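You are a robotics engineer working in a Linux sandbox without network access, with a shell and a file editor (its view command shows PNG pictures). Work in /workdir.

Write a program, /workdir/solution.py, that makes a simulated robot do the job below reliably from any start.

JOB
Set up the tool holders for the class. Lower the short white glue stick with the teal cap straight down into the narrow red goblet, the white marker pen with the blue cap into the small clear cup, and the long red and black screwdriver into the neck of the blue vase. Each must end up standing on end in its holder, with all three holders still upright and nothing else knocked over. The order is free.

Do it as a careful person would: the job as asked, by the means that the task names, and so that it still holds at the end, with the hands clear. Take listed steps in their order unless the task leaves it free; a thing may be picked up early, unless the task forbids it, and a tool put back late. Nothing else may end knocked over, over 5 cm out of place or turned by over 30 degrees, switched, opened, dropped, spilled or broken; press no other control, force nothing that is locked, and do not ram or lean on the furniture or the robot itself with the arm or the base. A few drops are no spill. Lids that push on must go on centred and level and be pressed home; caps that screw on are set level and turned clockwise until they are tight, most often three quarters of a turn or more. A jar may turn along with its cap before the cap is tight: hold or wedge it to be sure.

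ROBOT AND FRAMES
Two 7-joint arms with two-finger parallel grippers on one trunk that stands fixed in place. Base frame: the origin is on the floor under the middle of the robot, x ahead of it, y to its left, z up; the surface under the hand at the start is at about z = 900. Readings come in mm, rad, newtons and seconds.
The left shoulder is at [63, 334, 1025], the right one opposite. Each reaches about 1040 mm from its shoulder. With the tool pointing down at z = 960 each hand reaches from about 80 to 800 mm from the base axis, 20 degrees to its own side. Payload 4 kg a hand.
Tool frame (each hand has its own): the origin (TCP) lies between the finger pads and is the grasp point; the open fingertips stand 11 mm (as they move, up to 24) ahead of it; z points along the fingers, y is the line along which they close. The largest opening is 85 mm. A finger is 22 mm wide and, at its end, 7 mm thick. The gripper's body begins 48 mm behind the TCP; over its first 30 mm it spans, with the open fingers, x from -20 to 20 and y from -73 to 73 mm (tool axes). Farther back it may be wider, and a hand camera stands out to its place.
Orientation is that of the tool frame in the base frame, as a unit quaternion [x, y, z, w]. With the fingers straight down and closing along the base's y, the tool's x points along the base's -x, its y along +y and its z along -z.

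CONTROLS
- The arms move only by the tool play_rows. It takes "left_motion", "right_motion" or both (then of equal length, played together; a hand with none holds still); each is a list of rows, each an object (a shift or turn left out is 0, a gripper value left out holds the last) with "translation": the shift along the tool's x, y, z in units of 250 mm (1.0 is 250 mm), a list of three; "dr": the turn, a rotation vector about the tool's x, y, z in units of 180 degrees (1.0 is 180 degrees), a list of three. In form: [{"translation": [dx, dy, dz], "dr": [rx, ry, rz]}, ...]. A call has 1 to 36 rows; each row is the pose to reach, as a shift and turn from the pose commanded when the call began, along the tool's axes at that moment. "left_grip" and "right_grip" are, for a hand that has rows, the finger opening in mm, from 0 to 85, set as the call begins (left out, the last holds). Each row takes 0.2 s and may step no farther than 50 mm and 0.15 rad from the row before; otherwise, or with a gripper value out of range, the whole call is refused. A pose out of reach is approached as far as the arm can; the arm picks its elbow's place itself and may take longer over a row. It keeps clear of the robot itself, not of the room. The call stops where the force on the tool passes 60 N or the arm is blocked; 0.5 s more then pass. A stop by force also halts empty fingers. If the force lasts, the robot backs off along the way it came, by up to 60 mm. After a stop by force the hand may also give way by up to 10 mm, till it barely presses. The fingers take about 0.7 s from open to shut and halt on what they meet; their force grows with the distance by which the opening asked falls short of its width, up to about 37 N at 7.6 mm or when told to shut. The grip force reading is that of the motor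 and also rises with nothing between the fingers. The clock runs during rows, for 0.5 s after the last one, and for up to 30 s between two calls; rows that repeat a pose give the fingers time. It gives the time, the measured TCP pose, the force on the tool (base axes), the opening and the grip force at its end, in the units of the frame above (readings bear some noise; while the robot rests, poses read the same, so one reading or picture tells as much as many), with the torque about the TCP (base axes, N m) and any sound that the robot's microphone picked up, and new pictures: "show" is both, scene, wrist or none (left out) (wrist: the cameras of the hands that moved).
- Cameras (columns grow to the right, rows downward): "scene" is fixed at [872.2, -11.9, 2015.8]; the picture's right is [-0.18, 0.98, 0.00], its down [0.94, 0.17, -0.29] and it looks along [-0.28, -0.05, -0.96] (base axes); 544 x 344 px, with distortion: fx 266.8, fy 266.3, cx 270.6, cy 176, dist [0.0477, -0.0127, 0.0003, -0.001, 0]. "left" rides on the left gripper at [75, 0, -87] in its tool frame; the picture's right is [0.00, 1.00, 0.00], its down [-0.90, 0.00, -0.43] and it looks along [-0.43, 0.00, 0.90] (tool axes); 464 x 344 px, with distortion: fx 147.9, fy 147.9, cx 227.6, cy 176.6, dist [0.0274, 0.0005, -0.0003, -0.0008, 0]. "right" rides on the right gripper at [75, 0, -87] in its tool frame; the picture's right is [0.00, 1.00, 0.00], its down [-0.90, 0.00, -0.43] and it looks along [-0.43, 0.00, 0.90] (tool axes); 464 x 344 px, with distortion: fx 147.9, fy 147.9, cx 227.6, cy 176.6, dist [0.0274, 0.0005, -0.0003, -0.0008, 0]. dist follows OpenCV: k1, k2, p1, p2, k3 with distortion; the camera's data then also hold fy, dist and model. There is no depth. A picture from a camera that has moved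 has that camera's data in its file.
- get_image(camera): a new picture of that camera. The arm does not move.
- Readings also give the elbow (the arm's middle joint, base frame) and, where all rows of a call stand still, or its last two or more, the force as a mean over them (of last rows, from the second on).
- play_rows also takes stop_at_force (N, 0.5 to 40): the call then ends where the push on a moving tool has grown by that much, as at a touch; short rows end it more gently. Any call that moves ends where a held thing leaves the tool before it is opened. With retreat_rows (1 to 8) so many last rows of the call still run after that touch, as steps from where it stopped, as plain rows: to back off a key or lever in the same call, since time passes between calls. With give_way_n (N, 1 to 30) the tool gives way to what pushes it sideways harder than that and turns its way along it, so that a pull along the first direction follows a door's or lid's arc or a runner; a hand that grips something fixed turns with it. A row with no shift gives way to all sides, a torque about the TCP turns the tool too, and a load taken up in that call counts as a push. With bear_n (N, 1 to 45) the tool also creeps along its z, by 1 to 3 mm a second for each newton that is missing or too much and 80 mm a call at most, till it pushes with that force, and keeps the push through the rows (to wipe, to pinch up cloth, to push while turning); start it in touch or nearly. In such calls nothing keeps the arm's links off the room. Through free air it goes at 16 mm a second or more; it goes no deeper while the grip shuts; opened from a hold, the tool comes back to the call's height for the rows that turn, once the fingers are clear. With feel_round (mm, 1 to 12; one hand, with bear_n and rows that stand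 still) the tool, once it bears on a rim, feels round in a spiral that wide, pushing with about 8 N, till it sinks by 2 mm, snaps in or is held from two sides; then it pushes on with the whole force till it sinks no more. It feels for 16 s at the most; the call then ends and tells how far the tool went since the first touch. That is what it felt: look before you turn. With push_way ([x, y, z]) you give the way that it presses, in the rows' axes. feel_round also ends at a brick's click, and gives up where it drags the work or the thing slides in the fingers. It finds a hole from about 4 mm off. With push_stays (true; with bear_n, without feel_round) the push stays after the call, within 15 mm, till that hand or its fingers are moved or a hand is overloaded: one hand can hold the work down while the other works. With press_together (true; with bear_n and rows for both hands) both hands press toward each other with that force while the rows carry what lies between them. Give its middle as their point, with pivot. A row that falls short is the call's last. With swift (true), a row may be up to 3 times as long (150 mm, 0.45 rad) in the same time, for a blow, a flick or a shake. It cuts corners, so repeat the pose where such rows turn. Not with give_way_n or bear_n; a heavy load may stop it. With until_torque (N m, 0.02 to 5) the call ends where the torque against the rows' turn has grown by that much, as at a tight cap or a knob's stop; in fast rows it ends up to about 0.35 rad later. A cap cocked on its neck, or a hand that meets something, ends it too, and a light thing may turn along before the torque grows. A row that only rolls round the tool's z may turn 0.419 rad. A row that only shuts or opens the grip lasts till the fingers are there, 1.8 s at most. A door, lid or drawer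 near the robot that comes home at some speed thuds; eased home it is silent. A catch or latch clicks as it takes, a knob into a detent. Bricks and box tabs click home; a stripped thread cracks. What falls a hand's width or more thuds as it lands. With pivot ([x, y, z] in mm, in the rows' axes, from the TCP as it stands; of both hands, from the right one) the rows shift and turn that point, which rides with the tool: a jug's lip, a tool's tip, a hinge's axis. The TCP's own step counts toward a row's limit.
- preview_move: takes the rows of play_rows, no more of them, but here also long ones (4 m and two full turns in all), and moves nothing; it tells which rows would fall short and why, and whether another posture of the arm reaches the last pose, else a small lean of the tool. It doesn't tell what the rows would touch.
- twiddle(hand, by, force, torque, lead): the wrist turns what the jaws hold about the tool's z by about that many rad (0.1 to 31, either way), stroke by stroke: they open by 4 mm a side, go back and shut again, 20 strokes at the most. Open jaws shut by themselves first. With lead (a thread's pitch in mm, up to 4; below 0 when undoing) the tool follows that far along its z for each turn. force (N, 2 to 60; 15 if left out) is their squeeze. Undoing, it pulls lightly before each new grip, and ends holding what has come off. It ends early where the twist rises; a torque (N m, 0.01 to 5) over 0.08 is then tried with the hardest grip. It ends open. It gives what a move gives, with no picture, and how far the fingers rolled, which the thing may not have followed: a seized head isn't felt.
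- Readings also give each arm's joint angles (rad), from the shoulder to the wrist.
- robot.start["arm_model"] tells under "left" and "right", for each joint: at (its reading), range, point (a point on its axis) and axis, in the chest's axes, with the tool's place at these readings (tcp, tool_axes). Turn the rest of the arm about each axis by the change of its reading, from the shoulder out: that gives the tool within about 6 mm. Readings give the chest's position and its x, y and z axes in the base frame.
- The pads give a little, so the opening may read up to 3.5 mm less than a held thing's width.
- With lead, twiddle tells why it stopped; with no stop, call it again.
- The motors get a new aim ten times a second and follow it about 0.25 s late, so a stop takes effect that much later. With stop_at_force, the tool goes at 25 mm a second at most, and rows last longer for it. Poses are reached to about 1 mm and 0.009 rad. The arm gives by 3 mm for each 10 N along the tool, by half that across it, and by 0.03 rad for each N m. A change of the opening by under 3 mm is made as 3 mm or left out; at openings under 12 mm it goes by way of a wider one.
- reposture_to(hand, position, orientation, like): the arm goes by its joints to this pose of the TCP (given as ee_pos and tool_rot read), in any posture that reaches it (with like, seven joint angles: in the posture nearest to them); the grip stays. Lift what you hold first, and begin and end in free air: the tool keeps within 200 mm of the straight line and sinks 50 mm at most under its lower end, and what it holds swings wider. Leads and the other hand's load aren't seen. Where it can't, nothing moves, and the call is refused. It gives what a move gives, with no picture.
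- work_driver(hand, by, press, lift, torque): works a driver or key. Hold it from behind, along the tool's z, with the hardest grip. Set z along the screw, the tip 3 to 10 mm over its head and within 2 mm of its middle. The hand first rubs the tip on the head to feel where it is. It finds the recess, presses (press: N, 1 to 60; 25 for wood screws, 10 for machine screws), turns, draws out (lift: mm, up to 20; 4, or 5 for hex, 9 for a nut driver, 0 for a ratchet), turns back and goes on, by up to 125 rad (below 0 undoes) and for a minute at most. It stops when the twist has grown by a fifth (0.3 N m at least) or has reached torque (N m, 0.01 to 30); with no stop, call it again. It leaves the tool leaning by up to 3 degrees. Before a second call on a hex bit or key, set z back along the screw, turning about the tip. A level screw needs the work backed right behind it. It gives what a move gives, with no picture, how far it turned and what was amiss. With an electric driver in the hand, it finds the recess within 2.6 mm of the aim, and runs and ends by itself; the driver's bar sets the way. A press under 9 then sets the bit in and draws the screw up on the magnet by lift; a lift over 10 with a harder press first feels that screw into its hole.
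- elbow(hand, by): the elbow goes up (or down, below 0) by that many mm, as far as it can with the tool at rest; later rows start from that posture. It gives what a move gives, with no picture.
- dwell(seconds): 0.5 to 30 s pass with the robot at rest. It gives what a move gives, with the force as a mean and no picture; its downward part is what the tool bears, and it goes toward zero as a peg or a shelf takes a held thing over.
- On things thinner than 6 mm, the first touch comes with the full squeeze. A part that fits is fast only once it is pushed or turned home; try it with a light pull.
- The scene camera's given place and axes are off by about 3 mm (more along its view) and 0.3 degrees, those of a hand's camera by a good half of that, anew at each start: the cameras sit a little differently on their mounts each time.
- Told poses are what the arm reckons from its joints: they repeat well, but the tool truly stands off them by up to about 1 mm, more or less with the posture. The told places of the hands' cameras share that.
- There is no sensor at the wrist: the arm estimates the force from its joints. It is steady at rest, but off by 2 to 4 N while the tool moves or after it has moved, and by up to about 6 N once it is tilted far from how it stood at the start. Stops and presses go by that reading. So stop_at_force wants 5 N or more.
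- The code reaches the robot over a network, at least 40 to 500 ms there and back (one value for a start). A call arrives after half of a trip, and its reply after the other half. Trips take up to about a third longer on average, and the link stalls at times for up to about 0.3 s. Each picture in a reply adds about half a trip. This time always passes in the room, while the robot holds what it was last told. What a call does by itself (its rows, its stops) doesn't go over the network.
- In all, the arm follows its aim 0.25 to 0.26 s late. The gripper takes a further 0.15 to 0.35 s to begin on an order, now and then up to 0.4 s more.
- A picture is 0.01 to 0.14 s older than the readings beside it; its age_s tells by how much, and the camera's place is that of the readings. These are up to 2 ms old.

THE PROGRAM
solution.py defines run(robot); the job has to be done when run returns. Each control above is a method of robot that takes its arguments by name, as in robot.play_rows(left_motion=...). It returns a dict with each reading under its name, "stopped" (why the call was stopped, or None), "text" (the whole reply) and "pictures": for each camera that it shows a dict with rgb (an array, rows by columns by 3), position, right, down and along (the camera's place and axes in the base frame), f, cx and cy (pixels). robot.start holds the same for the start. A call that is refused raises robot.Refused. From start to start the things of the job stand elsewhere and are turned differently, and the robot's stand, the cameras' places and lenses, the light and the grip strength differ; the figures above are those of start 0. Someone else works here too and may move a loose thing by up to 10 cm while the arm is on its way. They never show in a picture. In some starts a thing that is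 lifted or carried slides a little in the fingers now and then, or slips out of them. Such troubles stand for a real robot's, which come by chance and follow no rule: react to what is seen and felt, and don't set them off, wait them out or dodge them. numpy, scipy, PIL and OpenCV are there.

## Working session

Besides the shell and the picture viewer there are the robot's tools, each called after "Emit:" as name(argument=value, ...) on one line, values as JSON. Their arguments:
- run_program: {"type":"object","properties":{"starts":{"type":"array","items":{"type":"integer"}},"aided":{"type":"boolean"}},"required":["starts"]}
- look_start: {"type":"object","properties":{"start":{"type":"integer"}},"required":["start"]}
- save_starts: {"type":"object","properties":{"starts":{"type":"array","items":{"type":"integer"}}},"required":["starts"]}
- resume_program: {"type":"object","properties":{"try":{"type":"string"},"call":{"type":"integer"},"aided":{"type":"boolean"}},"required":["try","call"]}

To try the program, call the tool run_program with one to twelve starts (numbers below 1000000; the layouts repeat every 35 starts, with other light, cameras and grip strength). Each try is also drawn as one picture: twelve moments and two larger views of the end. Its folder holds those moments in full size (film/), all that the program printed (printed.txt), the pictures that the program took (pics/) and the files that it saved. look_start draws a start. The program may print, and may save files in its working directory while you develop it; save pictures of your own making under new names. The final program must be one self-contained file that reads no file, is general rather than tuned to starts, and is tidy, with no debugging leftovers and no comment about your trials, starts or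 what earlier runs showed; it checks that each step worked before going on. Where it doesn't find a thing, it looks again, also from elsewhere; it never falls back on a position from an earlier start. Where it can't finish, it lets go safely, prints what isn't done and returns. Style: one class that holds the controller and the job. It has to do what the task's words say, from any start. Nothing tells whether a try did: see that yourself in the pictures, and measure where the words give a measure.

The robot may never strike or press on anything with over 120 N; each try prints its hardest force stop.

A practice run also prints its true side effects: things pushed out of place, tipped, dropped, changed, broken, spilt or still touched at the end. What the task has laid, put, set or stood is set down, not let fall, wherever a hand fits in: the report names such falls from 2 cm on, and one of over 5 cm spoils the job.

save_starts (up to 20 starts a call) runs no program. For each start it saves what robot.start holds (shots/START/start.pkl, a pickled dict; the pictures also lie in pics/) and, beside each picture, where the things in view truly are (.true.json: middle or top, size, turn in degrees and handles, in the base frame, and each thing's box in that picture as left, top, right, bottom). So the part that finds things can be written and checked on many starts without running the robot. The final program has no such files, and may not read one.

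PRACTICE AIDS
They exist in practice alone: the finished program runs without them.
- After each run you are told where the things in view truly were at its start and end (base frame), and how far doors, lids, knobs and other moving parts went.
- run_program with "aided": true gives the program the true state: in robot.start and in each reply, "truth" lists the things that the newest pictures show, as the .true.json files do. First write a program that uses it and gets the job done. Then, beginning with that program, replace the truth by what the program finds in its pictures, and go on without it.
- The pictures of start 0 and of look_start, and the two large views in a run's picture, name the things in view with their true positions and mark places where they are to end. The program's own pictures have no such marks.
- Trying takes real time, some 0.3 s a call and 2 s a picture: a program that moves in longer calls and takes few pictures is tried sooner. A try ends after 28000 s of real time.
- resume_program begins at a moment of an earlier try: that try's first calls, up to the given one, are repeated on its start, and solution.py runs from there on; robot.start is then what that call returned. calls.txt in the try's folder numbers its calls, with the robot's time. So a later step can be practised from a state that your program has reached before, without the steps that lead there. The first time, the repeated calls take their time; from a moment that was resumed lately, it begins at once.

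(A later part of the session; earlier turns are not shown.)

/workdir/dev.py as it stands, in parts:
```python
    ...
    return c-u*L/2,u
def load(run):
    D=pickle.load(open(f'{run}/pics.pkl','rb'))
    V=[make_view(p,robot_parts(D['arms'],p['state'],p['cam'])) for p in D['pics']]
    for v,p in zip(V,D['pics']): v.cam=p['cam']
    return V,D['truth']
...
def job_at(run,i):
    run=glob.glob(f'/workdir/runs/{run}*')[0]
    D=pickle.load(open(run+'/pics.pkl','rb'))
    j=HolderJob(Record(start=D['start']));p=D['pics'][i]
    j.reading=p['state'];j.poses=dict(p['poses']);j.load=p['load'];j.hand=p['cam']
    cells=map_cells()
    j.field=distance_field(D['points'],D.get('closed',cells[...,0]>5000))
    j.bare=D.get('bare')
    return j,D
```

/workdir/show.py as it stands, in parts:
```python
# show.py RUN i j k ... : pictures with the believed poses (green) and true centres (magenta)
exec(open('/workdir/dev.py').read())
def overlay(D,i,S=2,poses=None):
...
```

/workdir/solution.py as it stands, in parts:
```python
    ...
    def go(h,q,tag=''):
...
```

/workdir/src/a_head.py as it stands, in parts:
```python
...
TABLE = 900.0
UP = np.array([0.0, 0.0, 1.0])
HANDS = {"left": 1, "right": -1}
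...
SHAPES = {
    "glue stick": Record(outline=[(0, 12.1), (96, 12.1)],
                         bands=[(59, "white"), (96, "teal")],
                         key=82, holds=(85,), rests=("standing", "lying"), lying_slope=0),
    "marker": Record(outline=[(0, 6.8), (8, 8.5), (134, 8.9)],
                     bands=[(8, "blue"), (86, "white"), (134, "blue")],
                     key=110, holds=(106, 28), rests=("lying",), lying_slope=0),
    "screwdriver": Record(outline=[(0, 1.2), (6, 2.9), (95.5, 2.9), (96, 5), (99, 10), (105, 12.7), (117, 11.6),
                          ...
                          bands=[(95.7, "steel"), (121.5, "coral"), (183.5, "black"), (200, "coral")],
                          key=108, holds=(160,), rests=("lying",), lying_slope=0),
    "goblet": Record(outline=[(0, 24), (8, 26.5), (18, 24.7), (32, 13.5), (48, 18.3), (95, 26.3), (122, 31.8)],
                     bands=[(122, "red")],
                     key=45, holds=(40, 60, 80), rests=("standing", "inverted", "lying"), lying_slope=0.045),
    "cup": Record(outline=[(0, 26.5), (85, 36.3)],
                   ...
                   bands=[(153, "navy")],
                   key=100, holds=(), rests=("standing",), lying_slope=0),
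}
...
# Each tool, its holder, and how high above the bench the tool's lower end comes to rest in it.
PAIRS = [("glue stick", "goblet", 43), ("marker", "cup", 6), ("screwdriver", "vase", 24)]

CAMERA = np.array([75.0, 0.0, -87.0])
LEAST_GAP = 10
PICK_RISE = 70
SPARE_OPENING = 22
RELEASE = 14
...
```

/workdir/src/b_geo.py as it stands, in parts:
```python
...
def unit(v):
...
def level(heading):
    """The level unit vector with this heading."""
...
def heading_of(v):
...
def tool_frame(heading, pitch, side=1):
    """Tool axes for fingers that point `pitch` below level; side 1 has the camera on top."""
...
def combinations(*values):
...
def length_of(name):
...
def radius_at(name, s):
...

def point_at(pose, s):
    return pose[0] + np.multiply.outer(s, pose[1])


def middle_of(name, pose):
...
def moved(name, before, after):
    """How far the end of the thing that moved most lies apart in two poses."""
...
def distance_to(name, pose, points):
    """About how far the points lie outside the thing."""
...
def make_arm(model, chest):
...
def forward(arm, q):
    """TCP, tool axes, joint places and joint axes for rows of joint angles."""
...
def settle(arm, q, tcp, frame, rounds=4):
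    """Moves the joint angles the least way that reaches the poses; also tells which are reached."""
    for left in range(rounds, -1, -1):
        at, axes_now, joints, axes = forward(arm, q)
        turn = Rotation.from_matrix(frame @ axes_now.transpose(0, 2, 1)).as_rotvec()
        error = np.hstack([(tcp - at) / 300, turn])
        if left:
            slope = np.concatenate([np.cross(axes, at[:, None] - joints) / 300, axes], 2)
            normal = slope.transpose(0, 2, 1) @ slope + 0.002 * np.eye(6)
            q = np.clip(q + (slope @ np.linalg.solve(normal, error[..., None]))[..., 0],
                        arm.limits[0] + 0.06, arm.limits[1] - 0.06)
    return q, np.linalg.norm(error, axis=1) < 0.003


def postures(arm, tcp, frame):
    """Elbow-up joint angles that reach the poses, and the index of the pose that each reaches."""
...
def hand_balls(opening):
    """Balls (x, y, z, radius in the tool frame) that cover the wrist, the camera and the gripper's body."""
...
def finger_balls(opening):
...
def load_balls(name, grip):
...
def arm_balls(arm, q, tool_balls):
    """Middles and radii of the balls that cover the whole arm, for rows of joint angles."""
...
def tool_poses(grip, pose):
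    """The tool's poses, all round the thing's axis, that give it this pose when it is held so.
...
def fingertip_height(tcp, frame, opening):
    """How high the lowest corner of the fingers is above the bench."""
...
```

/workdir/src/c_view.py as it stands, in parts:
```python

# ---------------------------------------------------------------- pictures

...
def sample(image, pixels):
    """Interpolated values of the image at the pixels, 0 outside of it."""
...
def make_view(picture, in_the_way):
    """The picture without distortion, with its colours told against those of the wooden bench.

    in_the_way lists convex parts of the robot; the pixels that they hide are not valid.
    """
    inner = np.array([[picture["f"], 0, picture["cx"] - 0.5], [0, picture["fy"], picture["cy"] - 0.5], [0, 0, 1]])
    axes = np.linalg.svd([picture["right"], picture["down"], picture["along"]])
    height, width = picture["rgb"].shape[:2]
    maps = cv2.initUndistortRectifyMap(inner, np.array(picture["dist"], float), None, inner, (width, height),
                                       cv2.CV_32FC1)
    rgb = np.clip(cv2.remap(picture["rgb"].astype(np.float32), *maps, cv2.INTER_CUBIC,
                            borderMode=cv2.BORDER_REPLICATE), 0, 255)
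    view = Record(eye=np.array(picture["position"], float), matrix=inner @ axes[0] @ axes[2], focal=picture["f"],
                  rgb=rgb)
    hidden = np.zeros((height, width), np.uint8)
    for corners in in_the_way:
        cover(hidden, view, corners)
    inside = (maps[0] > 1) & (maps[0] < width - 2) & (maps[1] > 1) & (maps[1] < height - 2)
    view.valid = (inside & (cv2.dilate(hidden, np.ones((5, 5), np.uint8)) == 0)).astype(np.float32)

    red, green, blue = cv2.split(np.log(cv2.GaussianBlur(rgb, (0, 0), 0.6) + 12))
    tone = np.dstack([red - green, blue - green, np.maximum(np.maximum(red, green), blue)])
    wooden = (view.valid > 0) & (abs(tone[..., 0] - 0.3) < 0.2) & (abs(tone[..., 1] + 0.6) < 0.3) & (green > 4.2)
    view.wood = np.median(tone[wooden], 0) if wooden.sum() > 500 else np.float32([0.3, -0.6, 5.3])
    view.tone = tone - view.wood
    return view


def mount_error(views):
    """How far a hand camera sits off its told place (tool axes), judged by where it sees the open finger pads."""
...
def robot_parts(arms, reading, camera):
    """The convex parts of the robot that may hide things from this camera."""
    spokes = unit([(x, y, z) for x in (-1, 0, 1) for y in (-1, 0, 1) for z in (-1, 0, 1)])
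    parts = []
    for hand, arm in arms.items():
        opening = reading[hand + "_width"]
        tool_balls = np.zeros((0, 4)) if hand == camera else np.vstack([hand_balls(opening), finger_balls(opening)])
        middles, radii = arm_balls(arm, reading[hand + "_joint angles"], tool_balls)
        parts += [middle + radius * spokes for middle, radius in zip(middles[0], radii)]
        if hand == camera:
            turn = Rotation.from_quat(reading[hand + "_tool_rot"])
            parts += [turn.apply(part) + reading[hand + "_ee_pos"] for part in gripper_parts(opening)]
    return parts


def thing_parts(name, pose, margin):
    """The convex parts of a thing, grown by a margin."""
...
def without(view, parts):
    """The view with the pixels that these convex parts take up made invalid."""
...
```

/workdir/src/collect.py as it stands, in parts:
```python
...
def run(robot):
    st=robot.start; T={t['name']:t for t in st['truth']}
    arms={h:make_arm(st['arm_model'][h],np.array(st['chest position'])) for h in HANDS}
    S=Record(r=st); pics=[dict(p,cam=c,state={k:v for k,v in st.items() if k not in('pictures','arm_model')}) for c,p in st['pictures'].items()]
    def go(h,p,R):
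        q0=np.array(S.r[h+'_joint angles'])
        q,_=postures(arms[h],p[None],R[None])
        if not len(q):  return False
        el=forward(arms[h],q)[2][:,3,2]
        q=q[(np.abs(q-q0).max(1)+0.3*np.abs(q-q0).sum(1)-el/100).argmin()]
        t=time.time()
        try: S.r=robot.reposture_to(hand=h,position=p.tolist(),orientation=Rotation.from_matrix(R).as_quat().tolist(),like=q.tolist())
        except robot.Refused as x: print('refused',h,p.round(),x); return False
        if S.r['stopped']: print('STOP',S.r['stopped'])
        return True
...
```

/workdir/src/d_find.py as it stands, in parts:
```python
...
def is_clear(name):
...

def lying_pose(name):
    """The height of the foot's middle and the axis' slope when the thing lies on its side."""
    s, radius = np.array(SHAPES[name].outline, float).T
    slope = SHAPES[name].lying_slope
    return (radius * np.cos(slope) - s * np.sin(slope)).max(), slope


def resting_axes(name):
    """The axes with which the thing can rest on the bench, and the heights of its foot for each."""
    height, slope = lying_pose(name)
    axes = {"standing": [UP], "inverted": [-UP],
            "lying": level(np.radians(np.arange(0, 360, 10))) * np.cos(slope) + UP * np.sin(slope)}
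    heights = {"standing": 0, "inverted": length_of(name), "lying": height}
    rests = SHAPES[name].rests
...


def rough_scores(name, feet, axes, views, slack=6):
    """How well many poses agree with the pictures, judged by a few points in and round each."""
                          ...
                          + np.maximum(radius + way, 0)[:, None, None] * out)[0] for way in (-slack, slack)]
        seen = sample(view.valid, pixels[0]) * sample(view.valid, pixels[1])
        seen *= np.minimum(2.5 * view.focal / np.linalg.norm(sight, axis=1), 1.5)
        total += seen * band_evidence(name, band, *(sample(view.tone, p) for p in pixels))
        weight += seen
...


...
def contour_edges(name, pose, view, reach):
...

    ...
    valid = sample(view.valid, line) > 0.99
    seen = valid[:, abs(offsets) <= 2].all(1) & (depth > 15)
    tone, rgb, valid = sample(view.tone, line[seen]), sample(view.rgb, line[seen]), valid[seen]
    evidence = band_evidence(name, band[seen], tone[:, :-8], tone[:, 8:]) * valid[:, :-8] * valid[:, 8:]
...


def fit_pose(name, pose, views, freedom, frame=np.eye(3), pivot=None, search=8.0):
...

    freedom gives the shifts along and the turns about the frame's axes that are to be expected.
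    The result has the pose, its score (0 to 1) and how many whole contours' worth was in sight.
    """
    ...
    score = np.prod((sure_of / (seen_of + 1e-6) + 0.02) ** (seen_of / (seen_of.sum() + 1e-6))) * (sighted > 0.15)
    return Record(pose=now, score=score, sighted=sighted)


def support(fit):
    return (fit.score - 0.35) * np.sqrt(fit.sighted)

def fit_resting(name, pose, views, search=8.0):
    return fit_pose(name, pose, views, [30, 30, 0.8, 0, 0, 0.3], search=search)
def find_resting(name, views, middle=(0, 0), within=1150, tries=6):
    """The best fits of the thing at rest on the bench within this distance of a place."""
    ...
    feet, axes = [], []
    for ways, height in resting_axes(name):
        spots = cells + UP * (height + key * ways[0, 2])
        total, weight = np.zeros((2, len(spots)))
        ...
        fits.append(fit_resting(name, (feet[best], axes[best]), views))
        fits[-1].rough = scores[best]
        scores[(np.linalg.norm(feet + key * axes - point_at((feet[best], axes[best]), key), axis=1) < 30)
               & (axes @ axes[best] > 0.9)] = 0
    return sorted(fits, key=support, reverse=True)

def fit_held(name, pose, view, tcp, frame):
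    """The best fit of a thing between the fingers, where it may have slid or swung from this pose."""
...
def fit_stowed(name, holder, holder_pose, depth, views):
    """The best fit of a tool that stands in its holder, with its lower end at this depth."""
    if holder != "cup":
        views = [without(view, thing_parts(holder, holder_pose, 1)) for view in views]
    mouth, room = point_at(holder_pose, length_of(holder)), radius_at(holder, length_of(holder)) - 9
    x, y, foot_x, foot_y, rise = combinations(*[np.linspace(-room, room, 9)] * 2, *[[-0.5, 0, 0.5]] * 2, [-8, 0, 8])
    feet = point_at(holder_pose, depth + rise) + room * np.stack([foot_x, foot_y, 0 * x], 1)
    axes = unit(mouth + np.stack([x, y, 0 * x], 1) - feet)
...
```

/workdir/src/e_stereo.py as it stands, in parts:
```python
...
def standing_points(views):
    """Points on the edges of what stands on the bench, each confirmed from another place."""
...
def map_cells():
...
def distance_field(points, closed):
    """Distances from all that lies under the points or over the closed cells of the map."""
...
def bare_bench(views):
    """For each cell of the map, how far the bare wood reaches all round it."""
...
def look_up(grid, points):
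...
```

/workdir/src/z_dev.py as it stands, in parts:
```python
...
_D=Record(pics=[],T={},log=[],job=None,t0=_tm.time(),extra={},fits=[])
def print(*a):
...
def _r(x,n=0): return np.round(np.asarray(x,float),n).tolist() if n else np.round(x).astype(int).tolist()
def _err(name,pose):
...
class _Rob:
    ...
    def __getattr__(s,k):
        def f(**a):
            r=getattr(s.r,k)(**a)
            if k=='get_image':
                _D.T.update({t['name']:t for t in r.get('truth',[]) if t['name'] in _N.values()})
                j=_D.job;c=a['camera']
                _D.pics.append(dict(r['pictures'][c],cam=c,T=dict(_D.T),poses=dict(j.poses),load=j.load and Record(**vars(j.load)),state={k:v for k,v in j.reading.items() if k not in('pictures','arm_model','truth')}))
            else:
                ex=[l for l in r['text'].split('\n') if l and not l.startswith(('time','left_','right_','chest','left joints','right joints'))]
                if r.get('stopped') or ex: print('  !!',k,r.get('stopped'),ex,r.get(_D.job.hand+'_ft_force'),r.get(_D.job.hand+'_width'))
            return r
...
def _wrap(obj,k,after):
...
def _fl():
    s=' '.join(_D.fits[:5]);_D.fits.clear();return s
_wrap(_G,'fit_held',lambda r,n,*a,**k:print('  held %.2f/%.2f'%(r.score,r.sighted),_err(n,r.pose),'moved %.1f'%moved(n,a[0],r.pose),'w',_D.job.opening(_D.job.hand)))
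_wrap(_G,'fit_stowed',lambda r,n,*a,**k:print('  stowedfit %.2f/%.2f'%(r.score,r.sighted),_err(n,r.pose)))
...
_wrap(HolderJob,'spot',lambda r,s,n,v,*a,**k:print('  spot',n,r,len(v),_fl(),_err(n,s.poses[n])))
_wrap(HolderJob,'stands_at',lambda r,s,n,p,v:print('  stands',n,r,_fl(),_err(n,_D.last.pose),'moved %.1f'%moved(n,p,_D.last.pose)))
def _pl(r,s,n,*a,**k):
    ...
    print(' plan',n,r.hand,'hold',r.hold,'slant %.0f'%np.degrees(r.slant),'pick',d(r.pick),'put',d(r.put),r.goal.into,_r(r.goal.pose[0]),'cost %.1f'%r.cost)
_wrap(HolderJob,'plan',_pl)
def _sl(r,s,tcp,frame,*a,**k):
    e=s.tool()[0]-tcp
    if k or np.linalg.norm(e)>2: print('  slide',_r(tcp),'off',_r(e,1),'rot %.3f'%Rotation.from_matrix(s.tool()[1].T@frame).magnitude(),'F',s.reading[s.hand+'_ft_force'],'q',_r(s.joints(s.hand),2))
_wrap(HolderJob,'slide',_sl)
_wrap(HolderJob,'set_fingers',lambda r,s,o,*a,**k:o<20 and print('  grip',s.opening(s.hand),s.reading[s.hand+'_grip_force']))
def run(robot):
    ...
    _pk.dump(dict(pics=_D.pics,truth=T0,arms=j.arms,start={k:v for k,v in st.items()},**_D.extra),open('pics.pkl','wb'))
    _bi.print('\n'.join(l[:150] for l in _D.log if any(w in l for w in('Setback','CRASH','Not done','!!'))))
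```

```bash
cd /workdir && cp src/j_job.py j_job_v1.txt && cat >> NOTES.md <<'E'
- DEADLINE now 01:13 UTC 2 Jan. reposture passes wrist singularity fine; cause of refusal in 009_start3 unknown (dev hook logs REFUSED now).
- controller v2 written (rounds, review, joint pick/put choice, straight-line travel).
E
cat > src/j_job.py <<'E'


# ---------------------------------------------------------------- the controller and the job

class HolderJob:
    """A step that doesn't work raises RuntimeError; the job then looks again and tries anew."""

    def __init__(self, robot):
        self.robot = robot
        self.reading = robot.start
        chest = np.array(robot.start["chest position"])
        self.arms = {hand: make_arm(robot.start["arm_model"][hand], chest) for hand in HANDS}
        self.mounts = {hand: np.zeros(3) for hand in HANDS}
        self.parked = {hand: self.joints(hand) for hand in HANDS}
        self.random = np.random.default_rng(0)
        self.hand = "left"   # the hand at work; the other one is parked
        self.load = None     # what it holds: name, grip, width, and the pose it was taken from
        self.poses = {}      # the things that rest on the bench or in a holder
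        self.homes = {}      # where holders were found that have to be stood upright
        self.done = set()    # the tools that were seen standing in their holders
        self.field = None    # distances from everything else that stands on the bench
        self.bare = None     # how far the bare bench reaches round each place

    # ------------------------------------------------------------ readings and plain moves

    def joints(self, hand):
        return np.array(self.reading[hand + "_joint angles"])

    def opening(self):
        return self.reading[self.hand + "_width"]

    def tool(self):
        return (np.array(self.reading[self.hand + "_ee_pos"]),
                Rotation.from_quat(self.reading[self.hand + "_tool_rot"]).as_matrix())

    def load_pose(self):
        tcp, frame = self.tool()
        return tcp + frame @ self.load.grip[0], frame @ self.load.grip[1]

    def command(self, control, **arguments):
        """Runs a control of the robot, checks that the load is still held, and tells why it stopped."""
        try:
            self.reading = getattr(self.robot, control)(**arguments)
        except self.robot.Refused as refusal:
            return f"refused, {refusal}"
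        if self.load and self.opening() < 10:
            name = self.load.name
            self.poses[name] = bench_pose(name, middle_of(name, self.load_pose()), level(0.0))
            self.load = None
            raise RuntimeError(f"the {name} slipped out of the fingers")
        return self.reading["stopped"]

    def set_fingers(self, opening):
        if abs(opening - self.opening()) > 1:
            self.command("play_rows", **{self.hand + "_motion": [{}] * 3, self.hand + "_grip": float(min(opening, 85))})

    def slide(self, tcp, frame, step=15.0, **options):
        """Moves the tool along a straight line, about `step` mm a row, and tells how far it fell short."""
        start, axes = self.tool()
        shift, turn = (tcp - start) @ axes, Rotation.from_matrix(axes.T @ frame).as_rotvec()
        count = int(np.clip(max(np.linalg.norm(shift) / step, np.linalg.norm(turn) / 0.06) + 2, 2, 35))
        parts = np.r_[np.sin(np.arange(1, count + 1) / count * np.pi / 2) ** 2, 1]
        rows = [{"translation": (part * shift / 250).tolist(), "dr": (part * turn / np.pi).tolist()} for part in parts]
        self.command("play_rows", **{self.hand + "_motion": rows}, **options)
        return np.linalg.norm(self.tool()[0] - tcp)

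    def lift(self, height):
        tcp, frame = self.tool()
        self.slide(tcp + height * UP, frame)

    # ------------------------------------------------------------ keeping clear

    def gaps(self, hand, q, opening, load=None, picking=None, into=None):
        """The free room round each ball of the arm, for rows of joint angles.

        `picking` names a thing that the fingers may touch, `into` the holder (or the bench) that
        the fingers and the load go down to; with either, they may come down to the bench.
        """
        fingers = finger_balls(opening)
        carried = load_balls(load.name, load.grip) if load else np.zeros((0, 4))
        middles, radii = arm_balls(self.arms[hand], q, np.vstack([hand_balls(opening), fingers, carried]))
        first_finger = len(radii) - len(carried) - len(fingers)
        room = middles[..., 2] - TABLE
        if self.field is None:
            room[:, 4:] -= 160
        else:
            if picking or into:
                room[:, first_finger:] = np.inf
            room = np.minimum(room, look_up(self.field, middles))
        for name, pose in self.poses.items():
            if not (load and name == load.name):
                end = first_finger if name in (picking, into) else None
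                room[:, :end] = np.minimum(room[:, :end], distance_to(name, pose, middles[:, :end]))
        other = next(name for name in HANDS if name != hand)
        others, sizes = arm_balls(self.arms[other], self.parked[other], np.vstack([hand_balls(85), [0, 0, -15, 55]]))
        room = np.minimum(room, (cdist(middles.reshape(-1, 3), others[0]) - sizes).min(1).reshape(room.shape))
        trunk = np.interp(middles[..., 2], [1430, 1530], [35, 140])
        room = np.minimum(room, np.linalg.norm(middles[..., :2], axis=2) - trunk)
        if picking or into:
            room[:, first_finger:] += LEAST_GAP - 2
        return room - radii

    @staticmethod
    def crowding(gaps):
        return 0.6 * np.exp(-np.maximum(gaps, -40) / 20).sum(-1)

    def strain(self, hand, q):
        """A cost for joints near their ends, a stretched arm and a low elbow."""
        arm = self.arms[hand]
        spare = np.minimum(q - arm.limits[0], arm.limits[1] - q)
        return (1.5 * np.exp(-spare / 0.15).sum(1) + 3 * np.exp(-(q[:, 3] - 0.3) / 0.15)
                + 1.5 * forward(arm, q)[3][:, 3, 2] ** 2)

    def judge_ways(self, ways):
        """How much room each way (a row of postures) lacks, and its cost. Loads go low over bare bench."""
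        part = np.linspace(0, 1, 12)[:, None]
        q = (ways[:, :-1, None] * (1 - part) + ways[:, 1:, None] * part).reshape(len(ways), -1, 7)
        gaps = self.gaps(self.hand, q.reshape(-1, 7), self.opening(), self.load).reshape(*q.shape[:2], -1)
        needed = np.minimum(np.minimum(gaps[0, 0], gaps[0, -1]) - 2, 2 * LEAST_GAP)
        lacking = np.maximum(needed - gaps, 0).max((1, 2))
        tcp = forward(self.arms[self.hand], q.reshape(-1, 7))[0].reshape(len(ways), -1, 3)
        steps, times = np.linalg.norm(np.diff(tcp, axis=1), axis=2), abs(np.diff(q, axis=1)).max(2)
        if self.load:
            times *= 1 + (tcp[:, 1:, 2] - TABLE) / 200 * (1 + 2 * np.exp(-look_up(self.bare, tcp[:, 1:]) / 40))
        cost = (times + steps * (1 + 4 * self.crowding(gaps[:, 1:])) / 300).sum(1)
        return lacking, cost + 0.5 * lacking + 20 * (lacking > 0)

    def find_way(self, goal):
        """The postures, a short step apart, of the best clear way to a posture."""
        arm, start = self.arms[self.hand], self.joints(self.hand)
        ends = forward(arm, [start, goal])[0]
        count = 2 + int(max(abs(goal - start).max() / 0.6, np.linalg.norm(ends[1] - ends[0]) / 170))
        plain, line = np.linspace(start, goal, count + 1), np.linspace(*ends, count + 1)
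        waves = np.sin(np.outer(np.linspace(0, np.pi, count + 1), [1, 2, 3]))
        aside = unit(np.cross(ends[1] - ends[0], UP))
        ways = np.array([plain] + [settle(arm, plain, line + np.sqrt(waves[:, :1]) * (up * UP + out * aside), None, 8)[0]
                                   for up in (0, 40, 90, 160) for out in (0, -70, 70)])
        lacking, cost = self.judge_ways(ways)
        for spread in (0.1, 0.2, 0.1, 0.4, 0.2, 0.1, 0.5, 0.2, 0.1):
            if lacking.min() == 0:
                break
            kept = ways[np.argsort(cost)[:4]]
            bent = kept + spread * (waves / [1, 2, 3]) @ self.random.normal(size=(16, 4, 3, 7))
            bent[..., 1:-1, :] = np.clip(bent[..., 1:-1, :], arm.limits[0] + 0.08, arm.limits[1] - 0.08)
            ways = np.concatenate([kept, *bent])
            lacking, cost = self.judge_ways(ways)
        if lacking.min() > 0:
            raise RuntimeError("there is no clear way for the arm")
        best = np.where(lacking > 0, np.inf, cost).argmin()
        return ways[best, 1:] if best or len(ways) > 13 else np.linspace(start, goal, count)[1:]

    def travel(self, goal):
        """Brings the arm by its joints to a posture."""
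        if abs(goal - self.joints(self.hand)).max() < 0.01:
            return
        way = self.find_way(goal)
        for q, tcp, frame in zip(way, *forward(self.arms[self.hand], way)[:2]):
            stopped = self.command("reposture_to", hand=self.hand, position=tcp.tolist(), like=q.tolist(),
                                   orientation=Rotation.from_matrix(frame).as_quat().tolist())
            if stopped and not (stopped.startswith("refused") and self.slide(tcp, frame) < 5):
                raise RuntimeError(f"the arm was stopped on its way: {stopped}")

    def reach_any(self, tcp, frame, cost, then=None):
        """Goes to the best of these poses in free air, with a view to going on to the posture `then`."""
        hand = self.hand
        q, index = postures(self.arms[hand], tcp, frame)
        if len(q):
            gaps = self.gaps(hand, q, self.opening(), self.load)
            total = cost[index] + 2 * self.crowding(gaps) + 0.5 * self.strain(hand, q)
            for posture in [self.joints(hand)] + ([] if then is None else [then]):
                total += 0.4 * np.linalg.norm(q - posture, axis=1)
            total[gaps.min(1) < 2.5 * LEAST_GAP] = np.inf
            if np.isfinite(total.min()):
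                self.travel(q[total.argmin()])
                return True
        return False

    def park(self):
        x, height, heading = combinations([220, 250], [310, 360], np.radians([0, 45, -45, 90, -90]))
        tcp = np.stack(np.broadcast_arrays(x, 360 * HANDS[self.hand], TABLE + height), 1)
        if not self.reach_any(tcp, tool_frame(heading, np.pi / 2), (x + height) / 100 + 0.3 * abs(heading)):
            raise RuntimeError("there is no room to park the arm")
        self.parked[self.hand] = self.joints(self.hand)

    def use(self, hand):
        if hand != self.hand:
            self.park()
            self.hand = hand

    # ------------------------------------------------------------ looking

    def snap(self, camera):
        picture, tool = dict(self.robot.get_image(camera=camera)["pictures"][camera]), self.tool()
        if camera in HANDS:
            picture["position"] = picture["position"] + tool[1] @ self.mounts[camera]
        view = make_view(picture, robot_parts(self.arms, self.reading, camera))
        view.tool = tool
        return view

    def survey(self):
        """Sweeps the hand cameras over the bench, finds the things and maps what else stands there."""
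        for hand in HANDS:
            self.use(hand)
        self.park()
        scene = self.snap("scene")
        if self.field is None:
            self.find_all([scene])
        low, high = self.sector(scene)
        headings = np.arange(low - 0.12 - 0.06 * self.random.random(), high + 0.25, 0.125)
        views = [view for hand, side in HANDS.items()
                 for view in self.sweep(hand, headings[headings * side > -0.07][::side])]
        if len(views) < 6:
            raise RuntimeError("the hand cameras couldn't be brought over the bench")
        self.find_all([scene] + views)
        things = [part for name, pose in self.poses.items() for part in thing_parts(name, pose, 7)]
        points = standing_points([without(view, things) for view in views])
        for name, pose in self.poses.items():
            points = points[distance_to(name, pose, points) > 15]
        cells, (low, high) = map_cells(), self.sector(scene)
        distance = np.linalg.norm(cells[..., :2], axis=2)
        unseen = (distance > 650) & (abs(heading_of(cells) - (low + high) / 2) > (high - low) / 2 + 0.5)
        farthest = max([900] + [np.linalg.norm(middle_of(*item)[:2]) for item in self.poses.items()])
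        self.field = distance_field(points, unseen | (distance > farthest + 150))
        self.bare = bare_bench([scene] + views)

    def sweep(self, hand, headings):
        """Views from stations out along the headings and back; they also calibrate the hand's camera."""
        if len(headings) < 3:
            return []
        self.use(hand)
        stations = [(heading, 450, 290 + 40 * (i % 2), 24) for i, heading in enumerate(headings)]
        stations += [(heading, 390 + 50 * (i % 2), 250, 54) for i, heading in enumerate(headings[::-2])]
        turn, dip = combinations(np.radians([0, 15, -15, 30, -30, 45, -45]), np.radians([0, 12, 24]))
        views = []
        for heading, distance, height, pitch in stations:
            tcp = np.tile(level(heading) * distance + UP * (TABLE + height), (len(turn), 1))
            if self.reach_any(tcp, tool_frame(heading + turn, np.radians(pitch) + dip), 3 * abs(turn) + 4 * dip):
                views.append(self.snap(hand))
        if len(views) > 3:
            error = mount_error(views)
            self.mounts[hand] += error
            for view in views:
                view.eye += view.tool[1] @ error
        return views

    def find_all(self, views):
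        for name in SHAPES:
            if name not in self.done:
                self.poses.pop(name, None)
                fits = find_resting(name, views)
                if fits and fits[0].support > 0.18:
                    self.poses[name] = fits[0].pose

    def sector(self, scene):
        """The headings between which the things stand; wider, about where the scene camera looks, if one is missing."""
        aim = heading_of(scene.eye + scene.matrix[2] * (TABLE - scene.eye[2]) / scene.matrix[2, 2])
        least = 0.45 if len(self.poses) == len(SHAPES) else 0.7
        headings = [heading_of(middle_of(*item)) for item in self.poses.items()] + [aim - least, aim + least]
        return np.clip([min(headings), max(headings)], aim - 0.85, aim + 0.85)

    def look_at(self, target, earlier, distance, then):
        """A view of a place from the hand camera, from another side than the earlier views."""
        heading, rise, far, roll, aside = combinations(
            np.radians(np.arange(0, 360, 20)), np.radians([35, 50, 65, 80]), [1, 1.3, 1.8],
            np.radians(np.arange(0, 360, 45)), [0.4, -0.4] if self.load else [0])
        sight = tool_frame(heading, rise)
        eye = target - sight[:, :, 2] * (distance * far)[:, None]
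        frame = sight @ Rotation.from_euler("ZXY", np.stack([roll, aside, 0.12 + 0 * roll], 1)).as_matrix()
        cost = 2.5 * (far - 1) + 1.5 * abs(rise - 1.05) + 0.3 * self.random.random(len(eye))
        line = eye[:, None] + (target - eye)[:, None] * np.linspace(0, 0.8, 14)[:, None]
        cost += 4 * (look_up(self.field, line).min(1) < 15)
        for view in earlier:
            cost += 4 * np.exp((unit(eye - target) @ unit(view.eye - target) - 1) / 0.06)
        if not self.reach_any(eye - frame @ CAMERA, frame, cost, then):
            raise RuntimeError("the hand camera can't be brought to look there")
        return self.snap(self.hand)

    def past_others(self, name, view):
        """The view without what the load and the other things of the job hide of this thing."""
        def depth(thing):
            return np.linalg.norm(middle_of(thing, self.poses[thing]) - view.eye)

        parts = thing_parts(self.load.name, self.load_pose(), 4) if self.load else []
        for other, pose in self.poses.items():
            if not is_clear(other) and depth(other) < depth(name):
                parts += thing_parts(other, pose, 2)
        return without(view, parts)

    def spot(self, name, views, within, needed=0.18):
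        """Updates the pose of a resting thing from the views; tells whether it was found."""
        middle = middle_of(name, self.poses[name])
        fits = [fit_resting(name, bench_pose(name, middle, self.poses[name][1]), views)]
        if fits[0].score < 0.62 or fits[0].support < needed:
            fits += find_resting(name, views, middle, within, 3)
        best = max(fits, key=lambda fit: fit.support)
        if best.support > needed:
            self.poses[name] = best.pose
        return best.support > needed

    def stays(self, name, view):
        """Whether the view, as far as it shows the place of a resting thing, shows it still there."""
        fit = fit_resting(name, self.poses[name], [self.past_others(name, view)], 6)
        near = moved(name, self.poses[name], fit.pose) < 5 + 0.01 * np.linalg.norm(fit.pose[0] - view.eye)
        return fit.sighted < 0.2 or (near and fit.support > 0.03)

    def review(self, view):
        """Follows the things that the view shows to have been moved; tells whether there were any."""
        return any([self.spot(name, [self.past_others(name, view)], 130, 0.28) for name in self.poses
                    if name not in self.done and not self.stays(name, view)])

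    def locate(self, name, then=None):
        """Measures a resting thing from two sides; if it has gone, looks farther. Gives the last two views."""
        views, clear = [], []
        for attempt in range(7):
            middle = middle_of(name, self.poses[name])
            views.append(self.look_at(middle, views, 220 if attempt < 2 else 280, then))
            self.review(views[-1])
            clear.append(self.past_others(name, views[-1]))
            if self.spot(name, clear[-2:], 180):
                still = np.linalg.norm(middle_of(name, self.poses[name]) - middle) < 8
                if attempt and still and self.stays(name, views[-1]):
                    return views[-2:]
            elif attempt:
                self.spot(name, [self.past_others(name, self.snap("scene"))] + clear[1:], 500)
        del self.poses[name]
        raise RuntimeError(f"the {name} wasn't found")

    def measure_grip(self):
        """Finds how the load lies in the fingers now; gives the view."""
        view, (tcp, frame) = self.snap(self.hand), self.tool()
        fit = fit_held(self.load.name, self.load_pose(), view, tcp, frame)
        if fit.score > 0.25:
            self.load.grip = (fit.pose[0] - tcp) @ frame, fit.pose[1] @ frame
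        return view

    # ------------------------------------------------------------ planning

    def stances(self, hand, tcp, frame, cost, rise, opening, **contact):
        """The ways to come straight down by `rise` to these poses, each with its posture on top and its cost."""
        arm = self.arms[hand]
        q, index = postures(arm, tcp, frame) if len(tcp) else ([], None)
        if not len(q):
            return None
        top, tcp, frame = q, tcp[index], frame[index]
        for part in (1 / 3, 2 / 3, 1):
            top, reached = settle(arm, top, tcp + part * rise * UP, frame, 3)
        gaps = np.minimum(*(self.gaps(hand, posture, opening, **contact) for posture in (q, top)))
        cost = cost[index] + self.crowding(gaps) + np.maximum(self.strain(hand, q), self.strain(hand, top))
        cost += 2 * np.maximum(abs(top - q).max(1) - 0.5, 0)
        good = reached & (gaps.min(1) > LEAST_GAP) & (top[:, 3] > 0.3)
        return Record(tcp=tcp[good], frame=frame[good], top=top[good], cost=cost[good]) if good.any() else None

    def pick_stances(self, hand, name, hold, slant):
        """The ways to take the thing at s = hold, with its axis slanting so from the fingers."""
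        pose, width, axis = self.poses[name], width_at(name, hold), np.array([np.sin(slant), 0, np.cos(slant)])
        tcp, frame = tool_poses((PINCH - hold * axis, axis), pose)
        height = np.minimum(*(fingertip_height(tcp, frame, opening) for opening in (width, width + SPARE_OPENING)))
        tcp = tcp + frame[:, :, 2] * (np.maximum(2 - height, 0) / np.minimum(frame[:, 2, 2], -0.1))[:, None]
        lean = abs(frame[:, 2, 1])
        good = (point_at(pose, hold)[2] - TABLE - 6 > lean * (width + SPARE_OPENING + 14) / 2) & (height > -12)
        return self.stances(hand, tcp[good], frame[good], 4 * lean[good], PICK_RISE, width + SPARE_OPENING, picking=name)

    def put_stances(self, hand, load, goal):
        """The ways to bring the load down to a goal."""
        tcp, frame = tool_poses(load.grip, goal.pose)
        short = np.maximum(goal.rim - fingertip_height(tcp, frame, load.width), 0)
        tcp, good = tcp + short[:, None] * UP, short < MOST_FALL
        return self.stances(hand, tcp[good], frame[good], goal.cost + 0.1 * short[good], goal.rise,
                            load.width + RELEASE, load=load, into=goal.into)

    def plan(self, name, goals):
        """The best hand and grip for moving the thing to one of the goals, or None."""
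        pose, plans = self.poses[name], []
        for hand, hold, slant in product(HANDS, SHAPES[name].holds, np.radians(np.arange(0, 360, 10))):
            picks = self.pick_stances(hand, name, hold, slant)
            if picks is None:
                continue
            tcp, frame = picks.tcp[picks.cost.argmin()], picks.frame[picks.cost.argmin()]
            load = Record(name=name, grip=((pose[0] - tcp) @ frame, pose[1] @ frame), width=width_at(name, hold))
            picks.cost += 0.2 * np.linalg.norm(picks.top - self.joints(hand), axis=1) + (hand != self.hand)
            for goal in goals:
                puts = self.put_stances(hand, load, goal)
                if puts:
                    cost = picks.cost[:, None] + puts.cost + CARRYING * cdist(picks.top, puts.top, "chebyshev")
                    best = cost.min(1).argmin()
                    plans.append(Record(hand=hand, tcp=picks.tcp[best], frame=picks.frame[best], top=picks.top[best],
                                        width=load.width, goal=goal, cost=cost.min() + self.blindness(load, goal)))
        return min(plans, key=lambda plan: plan.cost, default=None)

    @staticmethod
    def blindness(load, goal):
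        """A cost for grips with which the hand camera sees little of the holder under the load."""
        if goal.into == "bench":
            return 0
        sight = point_at(load.grip, -30 if goal.pose[1][2] > 0 else length_of(load.name) + 30) - CAMERA
        return np.interp(np.arctan2(sight[0], sight[2]), [-0.6, -0.3, 0, 0.26, 0.6], [4, 1.5, 0, 0, 2])

    def bench_goal(self, pose, cost=0.0):
        return Record(pose=pose, into="bench", rim=1, rise=PICK_RISE, cost=cost)

    def holder_goals(self, name, holder, depth):
        """The goals of standing the tool in the holder: foot first or, if it has two holds, top first."""
        bottom = np.append(self.poses[holder][0][:2], TABLE + depth)
        poses = [(bottom, UP), (bottom + length_of(name) * UP, -UP)][:len(SHAPES[name].holds)]
        return [Record(pose=pose, into=holder, rim=length_of(holder) + 3, rise=length_of(holder) - depth + 30,
                       cost=1.0 * i) for i, pose in enumerate(poses)]

    def free_places(self, name, count=5):
        """Places on the bare bench, clear of everything, near the thing."""
        cells = map_cells().reshape(-1, 3)
        room = np.minimum(self.bare.ravel(), self.field[..., 0].ravel())
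        for other, pose in self.poses.items():
            if other != name:
                room = np.minimum(room, distance_to(other, pose, cells + 40 * UP) - 20)
        start = middle_of(name, self.load_pose() if self.load else self.poses[name])
        reach = np.min([np.linalg.norm(cells - arm.shoulder, axis=1) for arm in self.arms.values()], 0)
        worth = np.minimum(room, length_of(name) / 2 + 25) - 0.05 * np.linalg.norm(cells - start, axis=1)
        worth[(room < length_of(name) / 2) | (reach > 780) | (reach < 280)] = -np.inf
        places = []
        while len(places) < count and np.isfinite(worth.max()):
            places.append(cells[worth.argmax()])
            worth[np.linalg.norm(cells - places[-1], axis=1) < 80] = -np.inf
        return places

    def plan_turning(self, name, goals):
        """A plan that lays the thing down so that it can then be taken to one of the goals."""
        pose = self.poses[name]
        for place in self.free_places(name):
            stops = []
            for axis in lying_axes(name, 8):
                self.poses[name] = bench_pose(name, place, axis)
                onward = self.plan(name, goals)
                if onward:
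                    stops.append(self.bench_goal(self.poses[name], onward.cost))
            self.poses[name] = pose
            plan = self.plan(name, stops)
            if plan:
                return plan
        raise RuntimeError(f"there is no way to take the {name} and bring it to its place")

    def nearest_hand(self, name):
        middle = middle_of(name, self.poses[name])
        return min(HANDS, key=lambda hand: np.linalg.norm(middle - self.arms[hand].shoulder) - 150 * (hand == self.hand))

    # ------------------------------------------------------------ handling

    def pick(self, name, plan):
        """Takes the thing as planned and lifts it."""
        self.travel(plan.top)
        for height in (30, 0):
            view = self.snap(self.hand)
            if self.review(view) or not self.stays(name, view):
                self.slide(plan.tcp + PICK_RISE * UP, plan.frame)
                raise RuntimeError("something has been moved")
            self.set_fingers(plan.width + SPARE_OPENING)
            if self.slide(plan.tcp + height * UP, plan.frame, 5, stop_at_force=9) > 5:
                self.slide(plan.tcp + PICK_RISE * UP, plan.frame)
                raise RuntimeError(f"the fingers didn't get to the {name}")
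        self.set_fingers(0)
        if not plan.width - 9 < self.opening() < plan.width + 6:
            self.let_go(plan.width + SPARE_OPENING)
            raise RuntimeError(f"the fingers didn't close on the {name}")
        (tcp, frame), pose = self.tool(), self.poses.pop(name)
        self.load = Record(name=name, grip=((pose[0] - tcp) @ frame, pose[1] @ frame), width=self.opening(), origin=pose)
        self.lift(PICK_RISE)
        self.measure_grip()

    def take(self, name, goals):
        """Takes the thing so that it can be brought to one of the goals, if need be by laying it down between."""
        for _ in range(3):
            plan = self.plan(name, goals)
            self.use(plan.hand if plan else self.nearest_hand(name))
            self.locate(name, plan.top if plan else None)
            direct = self.plan(name, goals)
            plan = direct or self.plan_turning(name, goals)
            self.use(plan.hand)
            self.pick(name, plan)
            if direct:
                return plan.goal
            self.put(plan.goal)
        raise RuntimeError(f"the {name} couldn't be turned to suit the hand")

    def aim(self, goal):
        """The tool pose, turned least from the present one, that has the load at the goal."""
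        if goal.into != "bench":
            foot, axis = self.poses[goal.into]
            if axis[2] < 0.9:
                raise RuntimeError(f"the {goal.into} doesn't stand upright")
            goal.pose = np.append(foot[:2], goal.pose[0][2]), goal.pose[1]
        _, frame = self.tool()
        frame = Rotation.align_vectors([goal.pose[1]], [frame @ self.load.grip[1]])[0].as_matrix() @ frame
        return goal.pose[0] - frame @ self.load.grip[0], frame

    def lower(self, goal):
        """Lowers the load from over the goal, watching it and the holder; tells whether it got down."""
        heights = [goal.rise, goal.rise - 16] + ([] if goal.into == "bench" else [30])
        for height, following in zip(heights, heights[1:] + [None]):
            view = self.measure_grip() if height > 30 else self.snap(self.hand)
            if goal.into != "bench" and not self.stays(goal.into, view):
                return False
            tcp, frame = self.aim(goal)
            if moved(self.load.name, (goal.pose[0] + height * UP, goal.pose[1]), self.load_pose()) > 3:
                self.slide(tcp + height * UP, frame, 5)
            end = following or max(goal.rim - fingertip_height(tcp, frame, self.load.width), 1)
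            if self.slide(tcp + end * UP, frame, 4, stop_at_force=8) > (5 if following else MOST_FALL + 3 - end):
                return False
        return True

    def put(self, goal):
        """Brings the load over the goal, lowers it straight down and lets go."""
        name = self.load.name
        for _ in range(4):
            self.aim(goal)
            stances, grip = self.put_stances(self.hand, self.load, goal), self.load.grip
            if stances is None:
                raise RuntimeError(f"the {name} can't be brought to its place as it is held")
            cost = stances.cost + CARRYING * abs(stances.top - self.joints(self.hand)).max(1)
            self.travel(stances.top[cost.argmin()])
            top = self.tool()
            self.measure_grip()
            if moved(name, grip, self.load.grip) > 20:
                continue
            if self.lower(goal):
                self.poses[name] = self.load_pose()
                return self.let_go(self.opening() + RELEASE)
            self.lift(top[0][2] - self.tool()[0][2])
            self.measure_grip()
            if goal.into != "bench":
                self.locate(goal.into)
        raise RuntimeError(f"the {name} didn't go down into its place")

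    def let_go(self, opening):
        self.load = None
        self.set_fingers(opening)
        self.lift(PICK_RISE)
        self.set_fingers(85)

    def empty_hand(self):
        """Sets a load down where it was taken from, or else on a free place, and opens the fingers."""
        if self.load:
            name = self.load.name
            self.measure_grip()
            axes = [*([UP] if "standing" in SHAPES[name].rests else []), *lying_axes(name, 12), self.load_pose()[1]]
            poses = [self.load.origin] + [bench_pose(name, *where) for where in product(self.free_places(name), axes)]
            for goal in map(self.bench_goal, poses):
                if self.put_stances(self.hand, self.load, goal):
                    return self.put(goal)
            raise RuntimeError(f"there is no place to set the {name} down")
        self.set_fingers(85)

    # ------------------------------------------------------------ the job

    def stand_up(self, holder):
        """Stands a holder upright where it was found."""
        home = self.homes.setdefault(holder, middle_of(holder, self.poses[holder]))
        shifts = [np.zeros(3), *(25 * level(np.radians(np.arange(0, 360, 90))))]
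        goals = [self.bench_goal(bench_pose(holder, home + shift, UP), 0.02 * np.linalg.norm(shift)) for shift in shifts]
        self.put(self.take(holder, goals))

    def advance(self, name, holder, depth):
        """Looks at the holder and does the next thing that it takes to have the tool standing in it."""
        if holder not in self.poses:
            raise RuntimeError(f"the {holder} hasn't been found")
        waiting = name in self.poses and distance_to(holder, self.poses[holder], middle_of(name, self.poses[name])) > 5
        if waiting or name not in self.poses:
            plan = waiting and self.plan(name, self.holder_goals(name, holder, depth))
            self.use(plan.hand if plan else self.nearest_hand(holder))
        views = self.locate(holder)
        if self.poses[holder][1][2] < 0.9:
            return self.stand_up(holder)
        fit = fit_stowed(name, holder, self.poses[holder], depth, views)
        if fit.score > 0.4:
            self.poses[name] = fit.pose
            self.done.add(name)
        elif name in self.poses:
            self.put(self.take(name, self.holder_goals(name, holder, depth)))
        else:
            raise RuntimeError(f"the {name} hasn't been found")

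    def step_back(self):
        """Takes the hand clear and checks that the filled holders still stand as they did."""
        self.park()
        scene = self.snap("scene")
        self.done = {name for name, holder, _ in PAIRS if name in self.done and self.stays(holder, scene)}

    def attempt(self, step, *arguments):
        try:
            self.empty_hand()
            step(*arguments)
        except RuntimeError as setback:
            print(f"Setback: {setback}")

    def run(self):
        for _ in range(3):
            self.attempt(self.survey)
            for pair, _ in product(PAIRS, range(6)):
                if self.field is not None and pair[0] not in self.done:
                    self.attempt(self.advance, *pair)
            self.attempt(self.step_back)
            if len(self.done) == len(PAIRS):
                break
        for name, holder, _ in PAIRS:
            if name not in self.done:
                print(f"Not done: the {name} wasn't seen standing in the {holder}")


def run(robot):
    HolderJob(robot).run()
E
python3 - <<'E'
s=open('/workdir/src/a_head.py').read()
s=s.replace("key=82, holds=(85,)","key=82, chance=0.35, holds=(89,)").replace("key=110,","key=110, chance=0.3,").replace("key=108,","key=108, chance=0.3,")
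s=s.replace("key=45, holds=(40, 60, 80)","key=45, chance=0.35, holds=(32, 60, 85)").replace("key=8,","key=8, chance=0.35,").replace("key=100,","key=100, chance=0.2,")
s=s.replace('"vase", 24','"vase", 36').replace('"cup", 6','"cup", 5')
s=s.replace("LEAST_GAP = 10","PINCH = np.array([0.0, 0.0, 12.0])\nMOST_FALL = 14\nCARRYING = 1.2\nLEAST_GAP = 10")
open('/workdir/src/a_head.py','w').write(s)
s=open('/workdir/src/b_geo.py').read()
s=s.replace('''def point_at(''','''def width_at(name, s):
    """The opening at which fingers close on the thing there."""
    return 2 * radius_at(name, s + np.array([-11, 0, 11])).max()


def lying_axes(name, count):
    slope = SHAPES[name].lying_slope
    return level(np.arange(count) * 2 * np.pi / count) * np.cos(slope) + UP * np.sin(slope)


def bench_pose(name, middle, axis):
    """The pose in which the thing touches the bench with this axis and its middle over this place."""
    s, radius = np.array(SHAPES[name].outline, float).T
    height = (radius * np.hypot(*axis[:2]) - s * axis[2]).max()
    return np.append((middle - axis * s[-1] / 2)[:2], TABLE + height), axis


def point_at(''')
s=s.replace('''    """Moves the joint angles the least way that reaches the poses; also tells which are reached."""
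''','''    """Moves the joint angles the least way to the poses (with no frame: places); also tells which are reached."""
''')
s=s.replace('''        turn = Rotation.from_matrix(frame @ axes_now.transpose(0, 2, 1)).as_rotvec()
        error = np.hstack([(tcp - at) / 300, turn])
''','''        turn = 0 * at if frame is None else Rotation.from_matrix(frame @ axes_now.transpose(0, 2, 1)).as_rotvec()
        error = np.hstack([(tcp - at) / 300, turn])
''')
s=s.replace("/ 300, axes], 2)","/ 300, axes * (0.1 if frame is None else 1)], 2)")
open('/workdir/src/b_geo.py','w').write(s)
s=open('/workdir/src/c_view.py').read()
s=s.replace("                  rgb=rgb)","                  rgb=rgb, floor=0)")
open('/workdir/src/c_view.py','w').write(s)
s=open('/workdir/src/d_find.py').read()
a=s.index('def lying_pose');b=s.index('def rough_scores')
s=s[:a]+s[b:]
a=s.index('def support');b=s.index('def fit_resting')
s=s[:a]+s[b:]
s=s.replace("key=support, reverse=True","key=lambda fit: -fit.support")
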